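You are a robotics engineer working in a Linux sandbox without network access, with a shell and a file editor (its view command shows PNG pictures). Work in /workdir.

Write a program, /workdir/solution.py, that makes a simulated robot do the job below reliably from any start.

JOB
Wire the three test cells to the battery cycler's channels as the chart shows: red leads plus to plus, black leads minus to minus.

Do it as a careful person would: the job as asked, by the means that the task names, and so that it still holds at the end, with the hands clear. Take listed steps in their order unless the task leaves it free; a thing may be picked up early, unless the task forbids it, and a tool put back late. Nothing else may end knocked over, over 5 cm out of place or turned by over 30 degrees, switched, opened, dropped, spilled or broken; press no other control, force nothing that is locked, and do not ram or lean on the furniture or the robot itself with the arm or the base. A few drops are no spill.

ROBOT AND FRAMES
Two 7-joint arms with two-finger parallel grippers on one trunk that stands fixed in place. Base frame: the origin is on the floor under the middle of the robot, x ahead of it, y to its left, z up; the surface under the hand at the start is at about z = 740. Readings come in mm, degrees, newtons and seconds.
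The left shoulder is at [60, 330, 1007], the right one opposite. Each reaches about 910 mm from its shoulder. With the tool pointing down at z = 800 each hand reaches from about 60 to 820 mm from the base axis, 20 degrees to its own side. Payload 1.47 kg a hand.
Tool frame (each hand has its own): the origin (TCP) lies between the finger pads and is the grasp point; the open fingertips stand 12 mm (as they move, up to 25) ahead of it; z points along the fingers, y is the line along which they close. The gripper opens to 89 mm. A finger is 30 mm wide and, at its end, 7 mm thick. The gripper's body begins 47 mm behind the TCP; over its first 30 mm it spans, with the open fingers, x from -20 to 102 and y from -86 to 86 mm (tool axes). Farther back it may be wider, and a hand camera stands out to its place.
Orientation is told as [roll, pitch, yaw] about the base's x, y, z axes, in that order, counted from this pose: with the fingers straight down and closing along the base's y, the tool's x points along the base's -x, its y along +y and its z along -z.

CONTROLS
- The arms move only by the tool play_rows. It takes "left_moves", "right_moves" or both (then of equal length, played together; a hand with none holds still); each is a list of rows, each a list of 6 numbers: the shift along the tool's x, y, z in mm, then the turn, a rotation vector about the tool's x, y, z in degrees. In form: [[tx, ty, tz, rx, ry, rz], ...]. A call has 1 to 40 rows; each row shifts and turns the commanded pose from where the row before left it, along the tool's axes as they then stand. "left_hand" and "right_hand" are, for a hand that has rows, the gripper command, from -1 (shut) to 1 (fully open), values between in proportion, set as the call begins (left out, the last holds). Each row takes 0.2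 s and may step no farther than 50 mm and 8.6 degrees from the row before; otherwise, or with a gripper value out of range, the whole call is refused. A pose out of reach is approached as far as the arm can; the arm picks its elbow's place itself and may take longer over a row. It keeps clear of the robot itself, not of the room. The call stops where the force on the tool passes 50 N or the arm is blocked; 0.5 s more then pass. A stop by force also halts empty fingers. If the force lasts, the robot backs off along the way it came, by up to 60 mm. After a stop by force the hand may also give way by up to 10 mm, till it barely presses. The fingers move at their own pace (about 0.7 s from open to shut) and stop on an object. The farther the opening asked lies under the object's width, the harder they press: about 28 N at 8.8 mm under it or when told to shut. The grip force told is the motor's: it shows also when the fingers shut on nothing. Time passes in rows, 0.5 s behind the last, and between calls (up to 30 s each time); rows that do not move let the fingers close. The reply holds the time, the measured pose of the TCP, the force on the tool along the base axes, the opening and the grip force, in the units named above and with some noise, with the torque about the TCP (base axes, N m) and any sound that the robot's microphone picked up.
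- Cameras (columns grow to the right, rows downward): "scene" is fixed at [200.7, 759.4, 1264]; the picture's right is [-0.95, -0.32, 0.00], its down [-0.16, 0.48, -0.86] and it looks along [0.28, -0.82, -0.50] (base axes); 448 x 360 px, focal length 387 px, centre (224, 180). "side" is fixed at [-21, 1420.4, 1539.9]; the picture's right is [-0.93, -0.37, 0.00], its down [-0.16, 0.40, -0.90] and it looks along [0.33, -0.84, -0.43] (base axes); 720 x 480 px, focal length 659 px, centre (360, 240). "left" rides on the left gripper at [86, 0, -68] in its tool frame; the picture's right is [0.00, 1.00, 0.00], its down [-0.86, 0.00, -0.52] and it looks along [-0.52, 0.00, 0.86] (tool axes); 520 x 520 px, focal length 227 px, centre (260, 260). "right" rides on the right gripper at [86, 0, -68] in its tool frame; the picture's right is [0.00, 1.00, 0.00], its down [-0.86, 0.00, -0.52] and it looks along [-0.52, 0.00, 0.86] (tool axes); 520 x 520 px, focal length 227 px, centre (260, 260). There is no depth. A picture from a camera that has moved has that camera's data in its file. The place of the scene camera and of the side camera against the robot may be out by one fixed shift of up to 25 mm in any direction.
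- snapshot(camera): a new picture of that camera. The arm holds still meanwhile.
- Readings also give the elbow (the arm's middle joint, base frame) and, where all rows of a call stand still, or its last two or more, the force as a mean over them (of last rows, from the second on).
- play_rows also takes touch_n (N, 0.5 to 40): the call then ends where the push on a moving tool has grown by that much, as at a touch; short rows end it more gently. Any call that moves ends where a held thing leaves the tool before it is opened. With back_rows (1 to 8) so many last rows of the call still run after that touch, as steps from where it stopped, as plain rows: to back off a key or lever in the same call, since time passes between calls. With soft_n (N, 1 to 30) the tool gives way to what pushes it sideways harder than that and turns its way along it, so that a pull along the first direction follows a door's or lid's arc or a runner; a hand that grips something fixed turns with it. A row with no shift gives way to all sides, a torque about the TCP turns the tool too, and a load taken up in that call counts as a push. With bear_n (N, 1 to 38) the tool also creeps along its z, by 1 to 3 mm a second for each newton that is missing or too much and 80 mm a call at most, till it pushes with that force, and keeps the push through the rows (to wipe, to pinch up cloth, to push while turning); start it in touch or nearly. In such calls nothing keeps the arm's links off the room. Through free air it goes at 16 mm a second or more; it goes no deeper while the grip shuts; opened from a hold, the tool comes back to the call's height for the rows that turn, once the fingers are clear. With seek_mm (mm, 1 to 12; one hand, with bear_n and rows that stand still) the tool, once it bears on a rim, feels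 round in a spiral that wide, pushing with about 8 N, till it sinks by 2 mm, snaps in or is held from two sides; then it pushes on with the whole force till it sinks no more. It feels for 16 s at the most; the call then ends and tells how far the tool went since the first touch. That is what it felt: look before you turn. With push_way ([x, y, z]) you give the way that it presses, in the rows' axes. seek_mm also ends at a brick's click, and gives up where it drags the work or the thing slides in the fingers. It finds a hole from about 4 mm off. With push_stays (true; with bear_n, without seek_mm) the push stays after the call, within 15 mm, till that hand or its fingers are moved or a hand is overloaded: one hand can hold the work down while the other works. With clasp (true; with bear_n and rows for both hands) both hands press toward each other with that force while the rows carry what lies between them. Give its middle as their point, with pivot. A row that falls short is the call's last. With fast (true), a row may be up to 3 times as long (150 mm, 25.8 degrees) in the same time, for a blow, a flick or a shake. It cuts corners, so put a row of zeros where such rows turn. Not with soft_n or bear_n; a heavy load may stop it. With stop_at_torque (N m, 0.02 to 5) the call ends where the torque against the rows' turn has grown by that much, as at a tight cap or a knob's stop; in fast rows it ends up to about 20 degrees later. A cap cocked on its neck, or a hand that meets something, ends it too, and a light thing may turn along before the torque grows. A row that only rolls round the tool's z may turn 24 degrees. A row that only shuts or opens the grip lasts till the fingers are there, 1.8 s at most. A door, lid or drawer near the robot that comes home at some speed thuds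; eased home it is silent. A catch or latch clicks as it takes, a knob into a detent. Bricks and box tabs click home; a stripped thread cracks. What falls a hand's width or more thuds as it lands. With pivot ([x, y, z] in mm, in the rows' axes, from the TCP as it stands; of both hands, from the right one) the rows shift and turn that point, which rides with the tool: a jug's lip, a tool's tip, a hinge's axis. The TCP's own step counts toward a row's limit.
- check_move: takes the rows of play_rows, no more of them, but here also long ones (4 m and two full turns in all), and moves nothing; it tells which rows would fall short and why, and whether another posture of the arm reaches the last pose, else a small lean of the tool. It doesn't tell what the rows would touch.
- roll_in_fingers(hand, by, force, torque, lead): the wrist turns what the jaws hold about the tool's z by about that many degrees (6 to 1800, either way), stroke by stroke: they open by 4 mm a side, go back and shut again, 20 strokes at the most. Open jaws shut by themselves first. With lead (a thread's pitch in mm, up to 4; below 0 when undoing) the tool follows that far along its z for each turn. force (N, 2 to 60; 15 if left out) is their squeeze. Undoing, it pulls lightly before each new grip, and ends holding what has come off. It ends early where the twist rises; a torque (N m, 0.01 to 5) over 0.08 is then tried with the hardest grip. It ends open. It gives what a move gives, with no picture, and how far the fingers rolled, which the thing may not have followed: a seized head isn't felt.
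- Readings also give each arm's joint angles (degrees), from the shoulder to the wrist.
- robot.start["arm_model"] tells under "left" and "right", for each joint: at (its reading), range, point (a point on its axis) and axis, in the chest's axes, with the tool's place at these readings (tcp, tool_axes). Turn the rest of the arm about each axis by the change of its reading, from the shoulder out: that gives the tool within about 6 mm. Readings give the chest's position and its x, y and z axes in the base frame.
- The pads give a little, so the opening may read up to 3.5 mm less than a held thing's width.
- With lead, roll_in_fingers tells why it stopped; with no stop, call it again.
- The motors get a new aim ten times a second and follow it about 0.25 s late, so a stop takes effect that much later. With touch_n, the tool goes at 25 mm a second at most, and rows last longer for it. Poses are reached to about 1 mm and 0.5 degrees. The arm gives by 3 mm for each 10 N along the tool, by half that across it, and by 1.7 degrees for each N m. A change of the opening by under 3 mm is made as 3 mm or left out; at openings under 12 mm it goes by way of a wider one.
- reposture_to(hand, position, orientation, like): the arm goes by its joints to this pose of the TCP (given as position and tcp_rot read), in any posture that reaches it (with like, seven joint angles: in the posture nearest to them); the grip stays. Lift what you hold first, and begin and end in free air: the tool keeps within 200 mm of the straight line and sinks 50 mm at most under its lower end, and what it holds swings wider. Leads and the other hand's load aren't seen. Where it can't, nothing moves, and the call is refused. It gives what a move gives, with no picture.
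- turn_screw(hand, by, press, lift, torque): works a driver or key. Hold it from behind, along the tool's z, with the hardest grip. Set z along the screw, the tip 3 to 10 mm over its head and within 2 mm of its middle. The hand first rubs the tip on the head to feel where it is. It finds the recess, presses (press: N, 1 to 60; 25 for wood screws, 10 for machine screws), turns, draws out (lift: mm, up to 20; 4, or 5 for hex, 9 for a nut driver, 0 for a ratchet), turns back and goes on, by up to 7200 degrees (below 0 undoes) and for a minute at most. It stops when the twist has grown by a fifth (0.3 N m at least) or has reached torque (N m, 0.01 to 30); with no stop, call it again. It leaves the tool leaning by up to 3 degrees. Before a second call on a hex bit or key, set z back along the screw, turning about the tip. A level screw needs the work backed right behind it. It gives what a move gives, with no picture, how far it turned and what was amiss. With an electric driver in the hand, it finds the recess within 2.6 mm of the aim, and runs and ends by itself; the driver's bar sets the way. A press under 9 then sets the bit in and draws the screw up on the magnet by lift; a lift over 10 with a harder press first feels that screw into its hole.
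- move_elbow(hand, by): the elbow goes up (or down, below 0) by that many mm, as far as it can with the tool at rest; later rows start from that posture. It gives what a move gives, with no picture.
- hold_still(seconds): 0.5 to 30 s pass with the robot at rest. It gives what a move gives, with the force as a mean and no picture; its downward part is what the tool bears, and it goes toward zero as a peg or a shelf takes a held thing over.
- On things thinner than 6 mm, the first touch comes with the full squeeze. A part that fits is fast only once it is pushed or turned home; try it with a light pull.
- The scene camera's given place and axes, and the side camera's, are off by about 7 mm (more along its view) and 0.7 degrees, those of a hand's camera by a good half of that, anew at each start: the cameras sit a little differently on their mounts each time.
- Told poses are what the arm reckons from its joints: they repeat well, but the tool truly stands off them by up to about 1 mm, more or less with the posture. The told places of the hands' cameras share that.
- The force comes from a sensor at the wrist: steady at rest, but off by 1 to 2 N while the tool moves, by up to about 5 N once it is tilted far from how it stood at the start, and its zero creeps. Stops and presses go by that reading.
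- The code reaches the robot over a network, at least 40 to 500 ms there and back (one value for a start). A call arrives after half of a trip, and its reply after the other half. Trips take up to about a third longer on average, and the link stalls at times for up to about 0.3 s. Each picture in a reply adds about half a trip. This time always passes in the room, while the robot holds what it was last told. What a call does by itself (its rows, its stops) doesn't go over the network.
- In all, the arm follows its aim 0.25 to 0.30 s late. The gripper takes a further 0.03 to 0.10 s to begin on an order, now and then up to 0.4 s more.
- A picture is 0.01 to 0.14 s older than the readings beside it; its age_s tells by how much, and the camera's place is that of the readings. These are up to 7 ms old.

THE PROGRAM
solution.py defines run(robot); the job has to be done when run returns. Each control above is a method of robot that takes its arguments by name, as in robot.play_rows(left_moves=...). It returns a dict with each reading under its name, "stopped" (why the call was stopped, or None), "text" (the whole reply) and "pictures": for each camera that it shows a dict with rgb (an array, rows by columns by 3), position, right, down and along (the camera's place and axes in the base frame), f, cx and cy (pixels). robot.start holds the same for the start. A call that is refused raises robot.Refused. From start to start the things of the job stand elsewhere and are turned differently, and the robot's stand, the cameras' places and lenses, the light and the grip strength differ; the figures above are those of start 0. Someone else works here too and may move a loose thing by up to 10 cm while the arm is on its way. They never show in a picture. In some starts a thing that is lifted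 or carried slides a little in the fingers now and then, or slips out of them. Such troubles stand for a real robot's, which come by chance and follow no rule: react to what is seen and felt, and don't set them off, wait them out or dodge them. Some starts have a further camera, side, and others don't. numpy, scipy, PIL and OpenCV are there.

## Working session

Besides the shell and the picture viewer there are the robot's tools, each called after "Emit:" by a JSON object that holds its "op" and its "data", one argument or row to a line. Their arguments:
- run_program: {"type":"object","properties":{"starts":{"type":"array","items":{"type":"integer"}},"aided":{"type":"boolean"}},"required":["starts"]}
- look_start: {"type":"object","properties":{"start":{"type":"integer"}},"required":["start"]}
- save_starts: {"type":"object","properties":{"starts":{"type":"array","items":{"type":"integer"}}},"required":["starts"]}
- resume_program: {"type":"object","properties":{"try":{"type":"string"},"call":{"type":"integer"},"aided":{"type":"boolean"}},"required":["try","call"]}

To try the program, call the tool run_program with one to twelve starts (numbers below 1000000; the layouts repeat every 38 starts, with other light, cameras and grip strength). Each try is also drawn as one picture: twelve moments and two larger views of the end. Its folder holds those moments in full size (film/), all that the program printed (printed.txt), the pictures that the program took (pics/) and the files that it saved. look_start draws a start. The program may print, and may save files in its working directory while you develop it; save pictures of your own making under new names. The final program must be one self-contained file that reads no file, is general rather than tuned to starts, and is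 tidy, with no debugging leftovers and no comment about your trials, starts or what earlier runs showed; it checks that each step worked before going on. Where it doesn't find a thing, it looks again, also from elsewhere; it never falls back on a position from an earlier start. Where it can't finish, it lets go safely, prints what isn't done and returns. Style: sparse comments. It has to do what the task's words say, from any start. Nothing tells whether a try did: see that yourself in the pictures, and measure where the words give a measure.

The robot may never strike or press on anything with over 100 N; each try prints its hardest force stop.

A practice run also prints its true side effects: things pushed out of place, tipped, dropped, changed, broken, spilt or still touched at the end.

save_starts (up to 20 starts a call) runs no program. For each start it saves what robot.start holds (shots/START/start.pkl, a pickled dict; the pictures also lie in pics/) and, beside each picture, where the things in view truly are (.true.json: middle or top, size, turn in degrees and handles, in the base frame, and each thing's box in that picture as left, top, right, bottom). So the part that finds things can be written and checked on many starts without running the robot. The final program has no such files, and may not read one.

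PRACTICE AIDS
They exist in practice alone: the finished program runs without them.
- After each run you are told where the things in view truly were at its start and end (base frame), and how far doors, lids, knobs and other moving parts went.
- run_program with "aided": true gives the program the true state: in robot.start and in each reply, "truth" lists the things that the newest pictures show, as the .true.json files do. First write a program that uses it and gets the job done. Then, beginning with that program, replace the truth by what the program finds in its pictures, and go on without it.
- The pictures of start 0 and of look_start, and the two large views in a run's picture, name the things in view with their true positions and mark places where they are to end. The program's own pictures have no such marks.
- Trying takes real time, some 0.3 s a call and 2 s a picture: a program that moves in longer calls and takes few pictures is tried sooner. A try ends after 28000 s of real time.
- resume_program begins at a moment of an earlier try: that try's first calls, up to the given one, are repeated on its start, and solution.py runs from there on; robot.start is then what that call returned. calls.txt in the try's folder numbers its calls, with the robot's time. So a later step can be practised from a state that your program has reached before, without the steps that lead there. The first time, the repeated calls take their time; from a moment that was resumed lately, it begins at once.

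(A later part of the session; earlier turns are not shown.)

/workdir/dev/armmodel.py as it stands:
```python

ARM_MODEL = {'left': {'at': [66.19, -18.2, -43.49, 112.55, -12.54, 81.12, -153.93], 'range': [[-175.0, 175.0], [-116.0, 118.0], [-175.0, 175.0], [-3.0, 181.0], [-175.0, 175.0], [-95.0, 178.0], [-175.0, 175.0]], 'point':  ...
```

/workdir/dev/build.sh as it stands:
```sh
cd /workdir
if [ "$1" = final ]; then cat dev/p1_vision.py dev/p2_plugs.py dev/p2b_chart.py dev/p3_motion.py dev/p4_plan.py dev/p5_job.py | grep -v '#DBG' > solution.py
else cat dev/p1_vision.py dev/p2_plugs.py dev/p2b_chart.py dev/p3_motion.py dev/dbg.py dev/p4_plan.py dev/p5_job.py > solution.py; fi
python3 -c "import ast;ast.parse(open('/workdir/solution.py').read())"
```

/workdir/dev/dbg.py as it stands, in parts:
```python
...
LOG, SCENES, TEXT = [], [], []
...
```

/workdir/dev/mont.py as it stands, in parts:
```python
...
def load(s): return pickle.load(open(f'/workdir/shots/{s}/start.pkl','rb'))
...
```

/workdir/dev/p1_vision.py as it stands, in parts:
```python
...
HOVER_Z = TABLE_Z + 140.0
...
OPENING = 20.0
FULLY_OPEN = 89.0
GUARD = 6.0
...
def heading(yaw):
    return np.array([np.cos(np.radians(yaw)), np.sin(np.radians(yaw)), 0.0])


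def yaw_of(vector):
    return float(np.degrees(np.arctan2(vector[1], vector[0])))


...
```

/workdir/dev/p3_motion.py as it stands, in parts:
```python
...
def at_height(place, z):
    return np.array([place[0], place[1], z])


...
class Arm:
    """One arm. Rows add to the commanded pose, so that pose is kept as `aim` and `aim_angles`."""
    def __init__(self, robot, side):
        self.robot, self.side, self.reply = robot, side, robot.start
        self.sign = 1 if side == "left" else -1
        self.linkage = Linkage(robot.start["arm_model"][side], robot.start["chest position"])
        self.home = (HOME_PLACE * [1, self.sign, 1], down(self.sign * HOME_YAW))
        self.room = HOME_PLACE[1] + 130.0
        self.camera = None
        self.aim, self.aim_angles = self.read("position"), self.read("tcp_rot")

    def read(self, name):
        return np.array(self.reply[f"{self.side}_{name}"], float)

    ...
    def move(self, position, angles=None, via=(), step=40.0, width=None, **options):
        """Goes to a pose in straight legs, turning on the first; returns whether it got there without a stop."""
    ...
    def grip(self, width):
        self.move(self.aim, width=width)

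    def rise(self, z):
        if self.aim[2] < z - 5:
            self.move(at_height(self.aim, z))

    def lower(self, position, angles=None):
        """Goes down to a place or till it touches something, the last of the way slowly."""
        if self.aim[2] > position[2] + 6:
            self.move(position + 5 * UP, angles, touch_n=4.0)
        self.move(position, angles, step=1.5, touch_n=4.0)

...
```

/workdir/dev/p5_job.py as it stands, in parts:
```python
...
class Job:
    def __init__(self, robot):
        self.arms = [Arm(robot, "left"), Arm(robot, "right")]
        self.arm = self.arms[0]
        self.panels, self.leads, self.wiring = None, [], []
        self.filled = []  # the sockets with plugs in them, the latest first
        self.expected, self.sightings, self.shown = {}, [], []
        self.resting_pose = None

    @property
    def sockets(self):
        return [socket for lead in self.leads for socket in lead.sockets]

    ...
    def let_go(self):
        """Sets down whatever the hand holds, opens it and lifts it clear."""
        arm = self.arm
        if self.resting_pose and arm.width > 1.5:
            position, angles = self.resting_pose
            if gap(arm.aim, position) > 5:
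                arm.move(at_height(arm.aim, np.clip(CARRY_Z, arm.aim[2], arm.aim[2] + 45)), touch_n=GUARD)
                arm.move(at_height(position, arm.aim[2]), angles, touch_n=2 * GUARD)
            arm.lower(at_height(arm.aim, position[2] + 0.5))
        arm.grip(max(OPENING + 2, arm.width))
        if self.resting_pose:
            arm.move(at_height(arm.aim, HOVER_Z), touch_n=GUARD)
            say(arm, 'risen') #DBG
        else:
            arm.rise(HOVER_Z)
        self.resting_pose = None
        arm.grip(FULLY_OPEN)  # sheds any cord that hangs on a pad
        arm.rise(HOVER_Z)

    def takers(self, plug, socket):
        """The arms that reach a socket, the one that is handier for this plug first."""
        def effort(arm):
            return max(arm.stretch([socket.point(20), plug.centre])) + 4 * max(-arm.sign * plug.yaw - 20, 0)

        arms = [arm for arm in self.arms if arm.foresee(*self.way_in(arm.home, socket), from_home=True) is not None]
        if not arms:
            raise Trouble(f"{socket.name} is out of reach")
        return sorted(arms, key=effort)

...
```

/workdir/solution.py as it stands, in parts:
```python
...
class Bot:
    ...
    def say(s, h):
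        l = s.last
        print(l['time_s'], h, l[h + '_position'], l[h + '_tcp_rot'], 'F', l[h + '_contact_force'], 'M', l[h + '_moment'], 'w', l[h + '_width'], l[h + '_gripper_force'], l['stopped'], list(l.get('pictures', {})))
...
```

View /workdir/view/a.png

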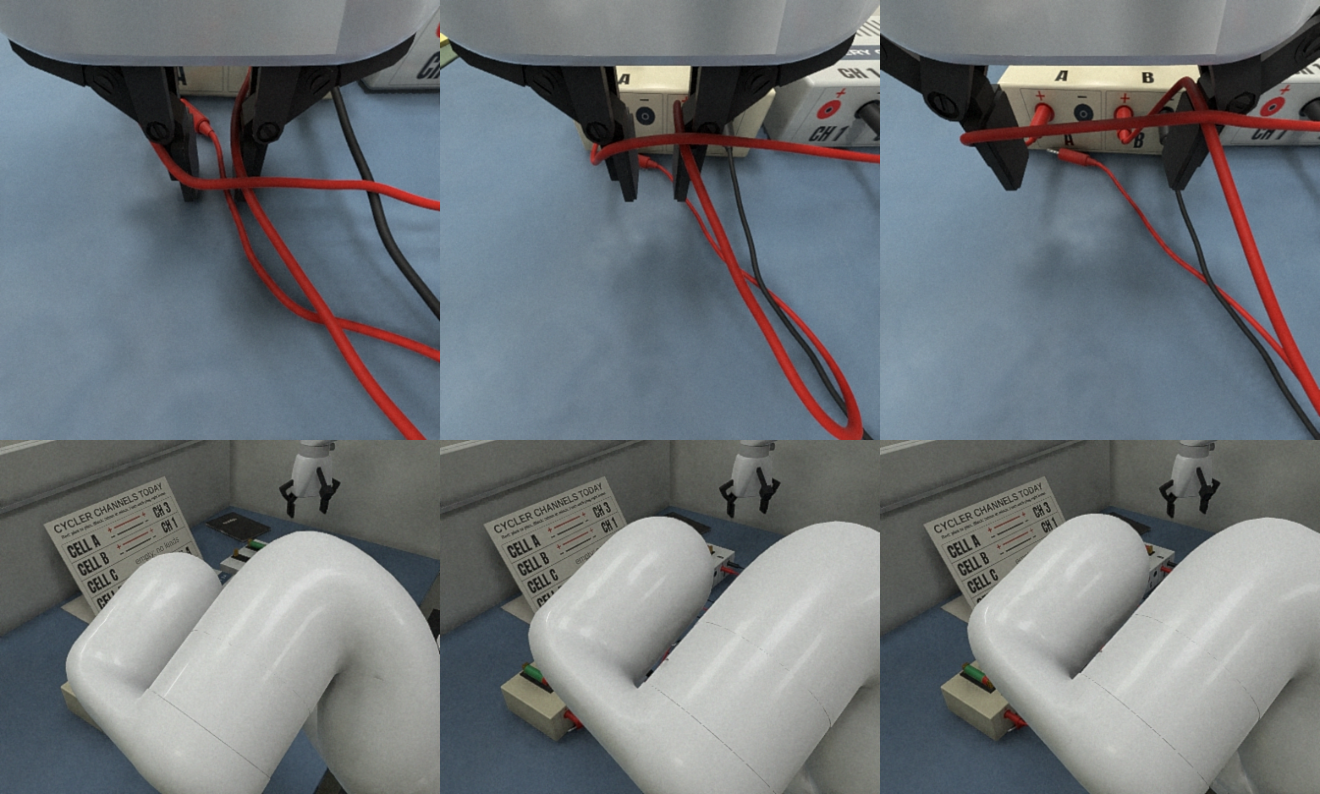

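```bash
cd /workdir; cp dev/p3_motion.py dev/p3_v3.bak; cp dev/p5_job.py dev/p5_v3.bak; python3 - <<'EOF'
p='/workdir/dev/p3_motion.py'; s=open(p).read()
s=s.replace('''    def lower(self, position, angles=None):''','''    def lift_clear(self):
        """Lifts the open hand from among the cords. If one hangs on a pad, the hand sinks again and yields to its pull."""
        low = self.aim[2]
        for _ in range(8):
            slack = self.read("contact_force")
            if low > HOVER_Z - 5 or self.move(at_height(self.aim, HOVER_Z), touch_n=GUARD):
                break
            say(self, 'ALARM hooked') #DBG
            pull = self.read("contact_force") - slack
            self.move(at_height(self.aim, low + 12), touch_n=GUARD)
            self.move(self.aim + 22 * heading(yaw_of(pull)), touch_n=GUARD)
            self.grip(self.width + 6)
            say(self, 'yielded') #DBG
        say(self, 'risen') #DBG
        self.grip(FULLY_OPEN)  # sheds a cord that hangs on loosely
        self.rise(HOVER_Z)

    def lower(self, position, angles=None):''')
open(p,'w').write(s)
p='/workdir/dev/p5_job.py'; s=open(p).read()
a=s.index('        arm.grip(max(OPENING + 2, arm.width))\n        if self.resting_pose:')
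b=s.index('    def takers(')
s=s[:a]+'''        self.resting_pose = None
        arm.grip(max(OPENING + 2, arm.width))
        arm.lift_clear()

'''+s[b:]
open(p,'w').write(s)
EOF
sh dev/build.sh; cat >> solution.py <<'EOF'


def run(robot):
    robot.start.setdefault("arm_model", ARM_MODEL)
    arm = Arm(robot, "left")
    arm.lift_clear()
    say(arm, 'opened')
    arm.move(at_height(arm.aim, 930), touch_n=6.0)
    say(arm, 'higher')
    im = robot.snapshot(camera='left')['pictures']['left']['rgb']
    cv2.imwrite('x_end.png', np.asarray(im)[::-1, ::-1, ::-1])
    print('\n'.join(t[:140] for t in TEXT))
EOF
python3 - <<'EOF'
import pickle,glob,numpy as np
f=sorted(glob.glob('/workdir/shots/*/start.pkl'))[0]
m=pickle.load(open(f,'rb'))['arm_model']
m={s:{k:np.asarray(v).tolist() for k,v in d.items()} for s,d in m.items() if s in('left','right')}
open('/workdir/solution.py','a').write('\nARM_MODEL = '+repr(m)+'\n')
EOF
```

```text
(no output)
```

Emit:
{"op": "resume_program", "data": {
  "try": "034_start166",
  "call": 480,
  "aided": true
}}

```text
start 166: the program ran to its end; ended at 858 s after 8 calls; force stops 0; side effects: none; picture: runs/036_start166/film.png
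truly, at the start (base frame, mm): red test lead middle [327.0, 235.0, 743.0]; red banana plug middle [453.0, 312.0, 746.0], turned -68.0 degrees; red banana plug middle [473.0, 264.0, 746.0], turned -72.0 degrees; black test lead middle [337.0, 183.0, 745.0]; black banana plug middle [495.0, 195.0, 746.0], turned -88.0 degrees; black banana plug middle [469.0, 158.0, 746.0], turned -85.0 degrees; red test lead middle [375.0, 113.0, 743.0]; red banana plug middle [519.0, 102.0, 746.0], turned -101.0 degrees; red banana plug middle [513.0, 50.0, 746.0], turned -107.0 degrees; black test lead middle [304.0, -13.0, 743.0]; black banana plug middle [451.0, 10.0, 746.0], turned -91.0 degrees; black banana plug middle [450.0, -42.0, 746.0], turned -91.0 degrees; red test lead middle [370.0, -181.0, 743.0]; red banana plug middle [517.0, -158.0, 746.0], turned -91.0 degrees; red banana plug middle [516.0, -210.0, 746.0], turned -91.0 degrees; black test lead middle [364.0, -397.0, 743.0]
truly, at the end (base frame, mm): red test lead middle [429.0, 196.0, 759.0]; red banana plug middle [542.0, 231.0, 790.0], turned -89.0 degrees; red banana plug middle [542.0, 287.0, 747.0], turned -21.0 degrees; black test lead middle [418.0, 99.0, 761.0]; black banana plug middle [543.0, 192.0, 790.0], turned -89.0 degrees; black banana plug middle [569.0, 49.0, 790.0], turned -85.0 degrees; red test lead middle [461.0, 125.0, 780.0]; red banana plug middle [541.0, 306.0, 790.0], turned -88.0 degrees; red banana plug middle [579.0, -64.0, 790.0], turned -86.0 degrees; black test lead middle [436.0, -141.0, 753.0]; black banana plug middle [516.0, -43.0, 747.0], turned -24.0 degrees; red test lead middle [438.0, -233.0, 764.0]; red banana plug middle [561.0, -344.0, 790.0], turned -92.0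 degrees; black test lead middle [439.0, -275.0, 765.0]; black banana plug middle [589.0, -178.0, 790.0], turned -85.0 degrees; black banana plug middle [560.0, -382.0, 790.0], turned -92.0 degrees
ALARM hooked 842.5 l [456.5, 248.6, 830.3] [0.4, 0.0, 5.0] F [0.8, -0.9, -2.6] M [0.04, 0.06, -0.01] w 21.7 0.0 stopped in row 2 (left hand)
yielded 848.2 l [471.9, 233.5, 778.2] [0.3, -0.1, 5.0] F [0.0, -0.2, -0.7] M [0.02, 0.0, -0.02] w 27.9 0.0
risen 853.0 l [472.2, 234.8, 880.6] [0.3, -0.1, 4.9] F [0.0, -0.4, -1.0] M [0.04, 0.01, -0.02] w 27.9 0.0
opened 854.7 l [472.3, 234.7, 880.5] [0.3, -0.1, 4.9] F [0.0, -0.4, -1.0] M [0.04, 0.0, -0.02] w 88.7 0.0
higher 857.5 l [472.0, 234.6, 930.4] [0.3, -0.2, 5.0] F [-0.2, -0.5, -1.1] M [0.06, -0.03, -0.02] w 88.7 0.2
```

```bash
cd /workdir; sh dev/build.sh final; wc -l solution.py; awk 'length>125' solution.py; grep -n "note(\|say(\|dump(\|DBG\|truth\|open(\|pickle\|watch(\|keep(" solution.py; python3 -m pyflakes solution.py 2>&1 | head; python3 - <<'EOF'
import re,ast
s=open('/workdir/solution.py').read()
t=ast.parse(s)
names=[n.name for n in ast.walk(t) if isinstance(n,(ast.FunctionDef,ast.ClassDef))]
names+=[x.id for n in t.body if isinstance(n,ast.Assign) for y in n.targets for x in ast.walk(y) if isinstance(x,ast.Name)]
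print([n for n in set(names) if len(re.findall(r'\b'+n+r'\b',s))<2])
EOF
grep -n "#" solution.py | grep -v '^[0-9]*:[.+#]* [.+#]* ' | cut -c1-150; sed -n '/def let_go/,/def takers/p;/def lift_clear/,/def lower/p;/^def run/,$p' solution.py
```

```text
1380 solution.py
python3.13: No module named pyflakes
[]
18:BOX_WIDTHS = {4: 186.0, 8: 324.0}  # by the number of sockets
35:HAND_OUTLINE = np.array([[22, 68], [22, -68], [-15, -68], [-90, -20], [-90, 20], [-15, 68]])  # ahead, left
45:# Aims at a socket, as (dip, left, up). A plug whose cord holds its tail up dips till its pin rests on the table.
49:# The left arm's resting pose; the right arm's is its mirror image, with the same joint angles.
122:# ---------------------------------------------------------------- sockets
316:# ---------------------------------------------------------------- plugs
527:# ---------------------------------------------------------------- chart
594:# ---------------------------------------------------------------- arms
800:# ---------------------------------------------------------------- leads and their order
891:# ---------------------------------------------------------------- the job
    def lift_clear(self):
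        """Lifts the open hand from among the cords. If one hangs on a pad, the hand sinks again and yields to its pull."""
        low = self.aim[2]
        for _ in range(8):
            slack = self.read("contact_force")
            if low > HOVER_Z - 5 or self.move(at_height(self.aim, HOVER_Z), touch_n=GUARD):
                break
            pull = self.read("contact_force") - slack
            self.move(at_height(self.aim, low + 12), touch_n=GUARD)
            self.move(self.aim + 22 * heading(yaw_of(pull)), touch_n=GUARD)
            self.grip(self.width + 6)
        self.grip(FULLY_OPEN)  # sheds a cord that hangs on loosely
        self.rise(HOVER_Z)

    def lower(self, position, angles=None):
    def let_go(self):
        """Sets down whatever the hand holds, opens it and lifts it clear."""
        arm = self.arm
        if self.resting_pose and arm.width > 1.5:
            position, angles = self.resting_pose
            if gap(arm.aim, position) > 5:
                arm.move(at_height(arm.aim, np.clip(CARRY_Z, arm.aim[2], arm.aim[2] + 45)), touch_n=GUARD)
                arm.move(at_height(position, arm.aim[2]), angles, touch_n=2 * GUARD)
            arm.lower(at_height(arm.aim, position[2] + 0.5))
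        self.resting_pose = None
        arm.grip(max(OPENING + 2, arm.width))
        arm.lift_clear()

    def takers(self, plug, socket):
def run(robot):
    job = Job(robot)
    try:
        job.survey()
        for _ in range(3):
            job.wire()
            if job.inspect():
                break
        undone = [socket.name for socket in job.sockets if not socket.plug]
        print(f"Not done: no plug in {', '.join(undone)}." if undone else "All three cells are wired.")
    except (Trouble, robot.Refused) as trouble:
        print(f"Not done: {trouble}.")
        job.let_go()
    job.arm.go_home()
```

Emit:
{"op": "run_program", "data": {
  "starts": [30,31,32,33,34,35,36,37,1000,2025]
}}

```text
start 30: the program ran to its end; ended at 721 s after 394 calls; force stops 0; side effects: none; picture: runs/037_start30/film.png
truly, at the start (base frame, mm): red test lead middle [350.0, 395.0, 743.0]; red banana plug middle [478.0, 471.0, 746.0], turned -69.0 degrees; red banana plug middle [496.0, 422.0, 746.0], turned -69.0 degrees; black test lead middle [276.0, 237.0, 743.0]; black banana plug middle [416.0, 288.0, 746.0], turned -80.0 degrees; black banana plug middle [425.0, 237.0, 746.0], turned -80.0 degrees; red test lead middle [395.0, 145.0, 743.0]; red banana plug middle [542.0, 168.0, 746.0], turned -91.0 degrees; red banana plug middle [541.0, 116.0, 746.0], turned -91.0 degrees; black test lead middle [314.0, -32.0, 744.0]; black banana plug middle [435.0, 42.0, 746.0], turned -74.0 degrees; black banana plug middle [465.0, -2.0, 746.0], turned -73.0 degrees; red test lead middle [348.0, -67.0, 743.0]; red banana plug middle [496.0, -51.0, 746.0], turned -90.0 degrees; red banana plug middle [492.0, -102.0, 746.0], turned -94.0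 degrees; black test lead middle [335.0, -257.0, 743.0]
truly, at the end (base frame, mm): red test lead middle [460.0, 300.0, 765.0]; red banana plug middle [594.0, 362.0, 790.0], turned -79.0 degrees; red banana plug middle [578.0, 236.0, 790.0], turned -90.0 degrees; black test lead middle [450.0, 256.0, 761.0]; black banana plug middle [601.0, 324.0, 790.0], turned -80.0 degrees; black banana plug middle [578.0, 198.0, 790.0], turned -89.0 degrees; red test lead middle [496.0, 255.0, 777.0]; red banana plug middle [579.0, 84.0, 790.0], turned -90.0 degrees; red banana plug middle [581.0, 436.0, 790.0], turned -79.0 degrees; black test lead middle [485.0, 218.0, 774.0]; black banana plug middle [579.0, 46.0, 790.0], turned -90.0 degrees; black banana plug middle [588.0, 399.0, 790.0], turned -79.0 degrees; red test lead middle [431.0, -89.0, 764.0]; red banana plug middle [580.0, 8.0, 790.0], turned -89.0 degrees; red banana plug middle [549.0, -211.0, 790.0], turned -91.0 degrees; black test lead middle [430.0, -132.0, 765.0]
All three cells are wired.

start 31: the program ran to its end; ended at 612 s after 375 calls; force stops 0; side effects: none; picture: runs/037_start31/film.png
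truly, at the start (base frame, mm): red test lead middle [405.0, 205.0, 743.0]; red banana plug middle [553.0, 200.0, 746.0], turned -102.0 degrees; red banana plug middle [542.0, 149.0, 746.0], turned -102.0 degrees; black test lead middle [353.0, 23.0, 743.0]; black banana plug middle [487.0, 86.0, 746.0], turned -75.0 degrees; black banana plug middle [501.0, 36.0, 746.0], turned -75.0 degrees; red test lead middle [413.0, -100.0, 744.0]; red banana plug middle [534.0, -10.0, 746.0], turned -62.0 degrees; red banana plug middle [552.0, -59.0, 746.0], turned -65.0 degrees; black test lead middle [378.0, -158.0, 743.0]; black banana plug middle [526.0, -137.0, 746.0], turned -89.0 degrees; black banana plug middle [524.0, -180.0, 746.0], turned -90.0 degrees; red test lead middle [425.0, -352.0, 743.0]; red banana plug middle [547.0, -262.0, 746.0], turned -60.0 degrees; red banana plug middle [563.0, -312.0, 746.0], turned -60.0 degrees; black test lead middle [410.0, -432.0, 743.0]
truly, at the end (base frame, mm): red test lead middle [479.0, 118.0, 762.0]; red banana plug middle [610.0, 47.0, 790.0], turned -91.0 degrees; red banana plug middle [610.0, 177.0, 790.0], turned -85.0 degrees; black test lead middle [476.0, 80.0, 761.0]; black banana plug middle [613.0, 139.0, 790.0], turned -85.0 degrees; black banana plug middle [609.0, 9.0, 790.0], turned -91.0 degrees; red test lead middle [523.0, 67.0, 776.0]; red banana plug middle [607.0, -105.0, 790.0], turned -92.0 degrees; red banana plug middle [603.0, 252.0, 790.0], turned -84.0 degrees; black test lead middle [524.0, 38.0, 779.0]; black banana plug middle [606.0, -143.0, 790.0], turned -92.0 degrees; black banana plug middle [606.0, 214.0, 790.0], turned -85.0 degrees; red test lead middle [500.0, -292.0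, 763.0]; red banana plug middle [606.0, -181.0, 790.0], turned -91.0 degrees; red banana plug middle [657.0, -393.0, 790.0], turned -111.0 degrees; black test lead middle [507.0, -324.0, 766.0]
All three cells are wired.

start 32: the program ran to its end; ended at 686 s after 398 calls; force stops 0; side effects: none; picture: runs/037_start32/film.png
truly, at the start (base frame, mm): red test lead middle [354.0, 375.0, 743.0]; red banana plug middle [502.0, 363.0, 746.0], turned -105.0 degrees; red banana plug middle [489.0, 313.0, 746.0], turned -105.0 degrees; black test lead middle [409.0, 205.0, 743.0]; black banana plug middle [549.0, 255.0, 746.0], turned -80.0 degrees; black banana plug middle [558.0, 203.0, 746.0], turned -80.0 degrees; red test lead middle [356.0, 122.0, 744.0]; red banana plug middle [504.0, 115.0, 746.0], turned -102.0 degrees; red banana plug middle [493.0, 64.0, 746.0], turned -105.0 degrees; black test lead middle [422.0, 78.0, 743.0]; black banana plug middle [572.0, 71.0, 746.0], turned -102.0 degrees; black banana plug middle [558.0, 26.0, 746.0], turned -106.0 degrees; red test lead middle [411.0, 13.0, 743.0]; red banana plug middle [545.0, -37.0, 746.0], turned -118.0 degrees; red banana plug middle [533.0, -79.0, 746.0], turned -120.0 degrees; black test lead middle [439.0, -206.0, 743.0]
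truly, at the end (base frame, mm): red test lead middle [490.0, 249.0, 764.0]; red banana plug middle [624.0, 187.0, 790.0], turned -90.0 degrees; red banana plug middle [619.0, 317.0, 790.0], turned -82.0 degrees; black test lead middle [484.0, 210.0, 760.0]; black banana plug middle [624.0, 280.0, 790.0], turned -82.0 degrees; black banana plug middle [624.0, 149.0, 790.0], turned -90.0 degrees; red test lead middle [509.0, 208.0, 773.0]; red banana plug middle [609.0, 393.0, 790.0], turned -82.0 degrees; red banana plug middle [625.0, 35.0, 790.0], turned -90.0 degrees; black test lead middle [520.0, 151.0, 773.0]; black banana plug middle [614.0, 355.0, 790.0], turned -82.0 degrees; black banana plug middle [625.0, -3.0, 790.0], turned -89.0 degrees; red test lead middle [503.0, -106.0, 764.0]; red banana plug middle [626.0, -41.0, 790.0], turned -90.0 degrees; red banana plug middle [622.0, -249.0, 790.0], turned -92.0 degrees; black test lead middle [489.0, -178.0, 764.0]
All three cells are wired.

start 33: the program ran to its end; ended at 549 s after 353 calls; force stops 0; side effects: none; picture: runs/037_start33/film.png
truly, at the start (base frame, mm): red test lead middle [336.0, 305.0, 743.0]; red banana plug middle [483.0, 285.0, 746.0], turned -108.0 degrees; red banana plug middle [467.0, 236.0, 746.0], turned -108.0 degrees; black test lead middle [304.0, 83.0, 743.0]; black banana plug middle [434.0, 155.0, 746.0], turned -71.0 degrees; black banana plug middle [451.0, 106.0, 746.0], turned -71.0 degrees; red test lead middle [332.0, -19.0, 743.0]; red banana plug middle [470.0, 36.0, 746.0], turned -79.0 degrees; red banana plug middle [480.0, -15.0, 746.0], turned -79.0 degrees; black test lead middle [357.0, -132.0, 743.0]; black banana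 plug middle [499.0, -87.0, 746.0], turned -82.0 degrees; black banana plug middle [506.0, -139.0, 746.0], turned -82.0 degrees; red test lead middle [294.0, -237.0, 743.0]; red banana plug middle [437.0, -196.0, 746.0], turned -84.0 degrees; red banana plug middle [442.0, -248.0, 746.0], turned -84.0 degrees; black test lead middle [368.0, -390.0, 743.0]
truly, at the end (base frame, mm): red test lead middle [421.0, 171.0, 763.0]; red banana plug middle [552.0, 95.0, 790.0], turned -92.0 degrees; red banana plug middle [549.0, 231.0, 790.0], turned -93.0 degrees; black test lead middle [410.0, 126.0, 760.0]; black banana plug middle [547.0, 193.0, 790.0], turned -93.0 degrees; black banana plug middle [551.0, 57.0, 790.0], turned -92.0 degrees; red test lead middle [472.0, 127.0, 781.0]; red banana plug middle [548.0, -57.0, 790.0], turned -92.0 degrees; red banana plug middle [553.0, 307.0, 790.0], turned -92.0 degrees; black test lead middle [454.0, 90.0, 775.0]; black banana plug middle [547.0, -95.0, 790.0], turned -92.0 degrees; black banana plug middle [551.0, 269.0, 790.0], turned -93.0 degrees; red test lead middle [413.0, -238.0, 765.0]; red banana plug middle [546.0, -133.0, 790.0], turned -92.0 degrees; red banana plug middle [550.0, -349.0, 790.0], turned -90.0 degrees; black test lead middle [413.0, -282.0, 764.0]
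All three cells are wired.

start 34: the program ran to its end; ended at 1132 s after 633 calls; force stops 0; side effects: none; picture: runs/037_start34/film.png
truly, at the start (base frame, mm): red test lead middle [362.0, 290.0, 743.0]; red banana plug middle [508.0, 267.0, 746.0], turned -109.0 degrees; red banana plug middle [491.0, 218.0, 746.0], turned -109.0 degrees; black test lead middle [408.0, 151.0, 743.0]; black banana plug middle [555.0, 174.0, 746.0], turned -91.0 degrees; black banana plug middle [554.0, 122.0, 746.0], turned -91.0 degrees; red test lead middle [372.0, 53.0, 743.0]; red banana plug middle [521.0, 50.0, 746.0], turned -101.0 degrees; red banana plug middle [511.0, -1.0, 746.0], turned -101.0 degrees; black test lead middle [419.0, -182.0, 743.0]; black banana plug middle [539.0, -86.0, 746.0], turned -59.0 degrees; black banana plug middle [553.0, -134.0, 746.0], turned -62.0 degrees; red test lead middle [399.0, -251.0, 743.0]; red banana plug middle [528.0, -191.0, 746.0], turned -77.0 degrees; red banana plug middle [552.0, -233.0, 746.0], turned -73.0 degrees; black test lead middle [314.0, -333.0, 742.0]
truly, at the end (base frame, mm): red test lead middle [460.0, 150.0, 761.0]; red banana plug middle [597.0, 233.0, 790.0], turned -94.0 degrees; red banana plug middle [600.0, 89.0, 790.0], turned -89.0 degrees; black test lead middle [459.0, 135.0, 761.0]; black banana plug middle [594.0, 195.0, 790.0], turned -94.0 degrees; black banana plug middle [601.0, 51.0, 790.0], turned -89.0 degrees; red test lead middle [531.0, 128.0, 784.0]; red banana plug middle [603.0, -62.0, 790.0], turned -89.0 degrees; red banana plug middle [603.0, 309.0, 790.0], turned -94.0 degrees; black test lead middle [514.0, 71.0, 780.0]; black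 banana plug middle [604.0, -101.0, 790.0], turned -89.0 degrees; black banana plug middle [600.0, 271.0, 790.0], turned -94.0 degrees; red test lead middle [522.0, -187.0, 781.0]; red banana plug middle [594.0, -357.0, 790.0], turned -88.0 degrees; red banana plug middle [605.0, -139.0, 790.0], turned -89.0 degrees; black test lead middle [467.0, -286.0, 763.0]
Trouble with cell A -: a plug didn't go home in cell A -.
Trouble with cell A -: a black plug couldn't be got clear of the cords.
All three cells are wired.

start 35: the program ran to its end; ended at 845 s after 503 calls; force stops 0; side effects: none; picture: runs/037_start35/film.png
truly, at the start (base frame, mm): red test lead middle [407.0, 276.0, 743.0]; red banana plug middle [548.0, 228.0, 746.0], turned -119.0 degrees; red banana plug middle [523.0, 183.0, 746.0], turned -119.0 degrees; black test lead middle [396.0, 8.0, 744.0]; black banana plug middle [513.0, 98.0, 746.0], turned -57.0 degrees; black banana plug middle [536.0, 56.0, 746.0], turned -69.0 degrees; red test lead middle [391.0, -64.0, 743.0]; red banana plug middle [536.0, -32.0, 746.0], turned -85.0 degrees; red banana plug middle [538.0, -84.0, 746.0], turned -88.0 degrees; black test lead middle [398.0, -200.0, 743.0]; black banana plug middle [539.0, -137.0, 746.0], turned -72.0 degrees; black banana plug middle [539.0, -189.0, 746.0], turned -74.0 degrees; red test lead middle [349.0, -268.0, 744.0]; red banana plug middle [489.0, -256.0, 746.0], turned -98.0 degrees; red banana plug middle [500.0, -306.0, 747.0], turned -96.0 degrees; black test lead middle [392.0, -315.0, 743.0]
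truly, at the end (base frame, mm): red test lead middle [477.0, 112.0, 763.0]; red banana plug middle [616.0, 49.0, 790.0], turned -89.0 degrees; red banana plug middle [598.0, 181.0, 790.0], turned -90.0 degrees; black test lead middle [469.0, 63.0, 760.0]; black banana plug middle [598.0, 143.0, 790.0], turned -90.0 degrees; black banana plug middle [617.0, 11.0, 790.0], turned -89.0 degrees; red test lead middle [504.0, 74.0, 771.0]; red banana plug middle [598.0, 257.0, 790.0], turned -90.0 degrees; red banana plug middle [619.0, -103.0, 790.0], turned -89.0 degrees; black test lead middle [538.0, 12.0, 783.0]; black banana plug middle [620.0, -141.0, 790.0], turned -89.0 degrees; black banana plug middle [598.0, 218.0, 790.0], turned -88.0 degrees; red test lead middle [535.0, -209.0, 768.0]; red banana plug middle [621.0, -179.0, 790.0], turned -89.0 degrees; red banana plug middle [613.0, -384.0, 790.0], turned -89.0 degrees; black test lead middle [541.0, -293.0, 773.0]
Trouble with cell D -: a black lead caught on something.
All three cells are wired.

start 36: the program ran to its end; ended at 708 s after 365 calls; force stops 0; side effects: none; picture: runs/037_start36/film.png
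truly, at the start (base frame, mm): red test lead middle [300.0, 305.0, 743.0]; red banana plug middle [434.0, 369.0, 746.0], turned -74.0 degrees; red banana plug middle [446.0, 326.0, 746.0], turned -76.0 degrees; black test lead middle [346.0, 261.0, 744.0]; black banana plug middle [495.0, 240.0, 746.0], turned -104.0 degrees; black banana plug middle [475.0, 191.0, 746.0], turned -105.0 degrees; red test lead middle [362.0, 124.0, 743.0]; red banana plug middle [511.0, 127.0, 746.0], turned -99.0 degrees; red banana plug middle [502.0, 75.0, 746.0], turned -99.0 degrees; black test lead middle [308.0, 14.0, 743.0]; black banana plug middle [456.0, 25.0, 746.0], turned -96.0 degrees; black banana plug middle [451.0, -27.0, 746.0], turned -96.0 degrees; red test lead middle [310.0, -184.0, 743.0]; red banana plug middle [430.0, -96.0, 746.0], turned -64.0 degrees; red banana plug middle [453.0, -142.0, 746.0], turned -64.0 degrees; black test lead middle [347.0, -296.0, 743.0]
truly, at the end (base frame, mm): red test lead middle [424.0, 258.0, 763.0]; red banana plug middle [557.0, 187.0, 790.0], turned -89.0 degrees; red banana plug middle [549.0, 329.0, 790.0], turned -86.0 degrees; black test lead middle [416.0, 213.0, 760.0]; black banana plug middle [551.0, 292.0, 790.0], turned -86.0 degrees; black banana plug middle [558.0, 149.0, 790.0], turned -89.0 degrees; red test lead middle [476.0, 216.0, 781.0]; red banana plug middle [559.0, 35.0, 790.0], turned -90.0 degrees; red banana plug middle [543.0, 405.0, 790.0], turned -86.0 degrees; black test lead middle [459.0, 178.0, 775.0]; black banana plug middle [560.0, -3.0, 790.0], turned -89.0 degrees; black banana plug middle [546.0, 367.0, 790.0], turned -86.0 degrees; red test lead middle [426.0, -145.0, 763.0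]; red banana plug middle [561.0, -41.0, 790.0], turned -89.0 degrees; red banana plug middle [558.0, -262.0, 790.0], turned -96.0 degrees; black test lead middle [440.0, -187.0, 768.0]
All three cells are wired.

start 37: the program ran to its end; ended at 713 s after 401 calls; force stops 0; side effects: none; picture: runs/037_start37/film.png
truly, at the start (base frame, mm): red test lead middle [498.0, 162.0, 744.0]; red banana plug middle [599.0, 273.0, 746.0], turned -51.0 degrees; red banana plug middle [628.0, 231.0, 746.0], turned -53.0 degrees; black test lead middle [482.0, 202.0, 744.0]; black banana plug middle [625.0, 161.0, 747.0], turned -118.0 degrees; black banana plug middle [601.0, 112.0, 747.0], turned -113.0 degrees; red test lead middle [486.0, 49.0, 744.0]; red banana plug middle [631.0, 30.0, 746.0], turned -105.0 degrees; red banana plug middle [620.0, -21.0, 746.0], turned -108.0 degrees; black test lead middle [507.0, -125.0, 743.0]; black banana plug middle [648.0, -78.0, 746.0], turned -81.0 degrees; black banana plug middle [656.0, -130.0, 746.0], turned -81.0 degrees; red test lead middle [434.0, -257.0, 743.0]; red banana plug middle [547.0, -160.0, 746.0], turned -59.0 degrees; red banana plug middle [573.0, -204.0, 746.0], turned -59.0 degrees; black test lead middle [527.0, -442.0, 743.0]
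truly, at the end (base frame, mm): red test lead middle [587.0, 168.0, 763.0]; red banana plug middle [700.0, 93.0, 790.0], turned -90.0 degrees; red banana plug middle [700.0, 231.0, 790.0], turned -90.0 degrees; black test lead middle [578.0, 151.0, 765.0]; black banana plug middle [700.0, 193.0, 790.0], turned 90.0 degrees; black banana plug middle [700.0, 55.0, 790.0], turned 89.0 degrees; red test lead middle [599.0, 119.0, 774.0]; red banana plug middle [700.0, 306.0, 790.0], turned -89.0 degrees; red banana plug middle [700.0, -59.0, 790.0], turned -90.0 degrees; black test lead middle [603.0, 85.0, 775.0]; black banana plug middle [700.0, -97.0, 790.0], turned -90.0 degrees; black banana plug middle [700.0, 269.0, 790.0], turned -90.0 degrees; red test lead middle [587.0, -244.0, 767.0]; red banana plug middle [705.0, -351.0, 790.0], turned -90.0 degrees; red banana plug middle [700.0, -135.0, 790.0], turned -90.0 degrees; black test lead middle [568.0, -285.0, 764.0]
All three cells are wired.

start 1000: the program ran to its end; ended at 665 s after 389 calls; force stops 0; side effects: none; picture: runs/037_start1000/film.png
truly, at the start (base frame, mm): red test lead middle [333.0, 177.0, 744.0]; red banana plug middle [465.0, 252.0, 747.0], turned -69.0 degrees; red banana plug middle [474.0, 210.0, 746.0], turned -72.0 degrees; black test lead middle [432.0, 188.0, 743.0]; black banana plug middle [577.0, 224.0, 746.0], turned -87.0 degrees; black banana plug middle [579.0, 172.0, 746.0], turned -82.0 degrees; red test lead middle [379.0, 33.0, 743.0]; red banana plug middle [527.0, 19.0, 746.0], turned -105.0 degrees; red banana plug middle [513.0, -31.0, 746.0], turned -105.0 degrees; black test lead middle [380.0, -82.0, 743.0]; black banana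 plug middle [528.0, -93.0, 746.0], turned -104.0 degrees; black banana plug middle [515.0, -144.0, 746.0], turned -104.0 degrees; red test lead middle [354.0, -186.0, 743.0]; red banana plug middle [502.0, -198.0, 746.0], turned -105.0 degrees; red banana plug middle [489.0, -248.0, 746.0], turned -105.0 degrees; black test lead middle [424.0, -388.0, 743.0]
truly, at the end (base frame, mm): red test lead middle [470.0, 170.0, 761.0]; red banana plug middle [629.0, 235.0, 790.0], turned -90.0 degrees; red banana plug middle [590.0, 99.0, 790.0], turned -89.0 degrees; black test lead middle [474.0, 154.0, 762.0]; black banana plug middle [629.0, 197.0, 790.0], turned -90.0 degrees; black banana plug middle [590.0, 61.0, 790.0], turned -89.0 degrees; red test lead middle [508.0, 134.0, 773.0]; red banana plug middle [629.0, 311.0, 790.0], turned -89.0 degrees; red banana plug middle [593.0, -53.0, 790.0], turned -89.0 degrees; black test lead middle [516.0, 94.0, 775.0]; black banana plug middle [594.0, -91.0, 790.0], turned -89.0 degrees; black banana plug middle [629.0, 273.0, 790.0], turned -89.0 degrees; red test lead middle [471.0, -236.0, 763.0]; red banana plug middle [595.0, -129.0, 790.0], turned -89.0 degrees; red banana plug middle [614.0, -343.0, 790.0], turned -91.0 degrees; black test lead middle [487.0, -283.0, 765.0]
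All three cells are wired.

start 2025: the program ran to its end; ended at 950 s after 484 calls; force stops 0; side effects: none; picture: runs/037_start2025/film.png
truly, at the start (base frame, mm): red test lead middle [415.0, 203.0, 743.0]; red banana plug middle [554.0, 256.0, 746.0], turned -79.0 degrees; red banana plug middle [564.0, 205.0, 746.0], turned -79.0 degrees; black test lead middle [313.0, -39.0, 743.0]; black banana plug middle [448.0, 23.0, 746.0], turned -75.0 degrees; black banana plug middle [461.0, -27.0, 747.0], turned -77.0 degrees; red test lead middle [399.0, -35.0, 746.0]; red banana plug middle [546.0, -34.0, 746.0], turned -99.0 degrees; red banana plug middle [537.0, -85.0, 746.0], turned -100.0 degrees; black test lead middle [395.0, -95.0, 743.0]; black banana plug middle [539.0, -134.0, 746.0], turned -108.0 degrees; black banana plug middle [516.0, -180.0, 746.0], turned -115.0 degrees; red test lead middle [400.0, -235.0, 743.0]; red banana plug middle [548.0, -250.0, 746.0], turned -106.0 degrees; red banana plug middle [534.0, -300.0, 746.0], turned -106.0 degrees; black test lead middle [419.0, -442.0, 743.0]
truly, at the end (base frame, mm): red test lead middle [501.0, 120.0, 766.0]; red banana plug middle [652.0, 162.0, 790.0], turned -84.0 degrees; red banana plug middle [586.0, 38.0, 790.0], turned -90.0 degrees; black test lead middle [484.0, 78.0, 760.0]; black banana plug middle [655.0, 125.0, 790.0], turned -84.0 degrees; black banana plug middle [585.0, 0.0, 790.0], turned -90.0 degrees; red test lead middle [506.0, 70.0, 772.0]; red banana plug middle [644.0, 238.0, 790.0], turned -84.0 degrees; red banana plug middle [585.0, -114.0, 790.0], turned -90.0 degrees; black test lead middle [518.0, 28.0, 773.0]; black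 banana plug middle [585.0, -152.0, 790.0], turned -90.0 degrees; black banana plug middle [648.0, 200.0, 790.0], turned -84.0 degrees; red test lead middle [462.0, -292.0, 764.0]; red banana plug middle [585.0, -191.0, 790.0], turned -90.0 degrees; red banana plug middle [608.0, -394.0, 790.0], turned -93.0 degrees; black test lead middle [476.0, -339.0, 766.0]
Trouble with cell A +: a plug didn't go home in cell A +.
All three cells are wired.
```

```bash
cd /workdir; cp solution.py dev/final_v2.txt; ls runs/037_start30/pics | tail -6; python3 - <<'EOF'
import cv2,glob,numpy as np
for name,starts in (('a',(30,31,32,33,34)),('b',(35,36,37,1000,2025))):
    rows=[]
    for s in starts:
        fs=sorted(glob.glob(f'/workdir/runs/037_start{s}/pics/*.png'))[-3:]
        ims=[]
        for f in fs:
            im=cv2.imread(f)[::-1,::-1][130:420,20:500].copy()
            cv2.putText(im,f"{s} {f.split('/')[-1][:-4]}",(4,282),0,.55,(0,255,255),2)
            ims.append(im)
        rows.append(np.hstack(ims))
    cv2.imwrite(f'/workdir/view/{name}.png',np.vstack(rows))
EOF
```

```text
437_right.json
437_right.png
440_right.json
440_right.png
444_left.json
444_left.png
```

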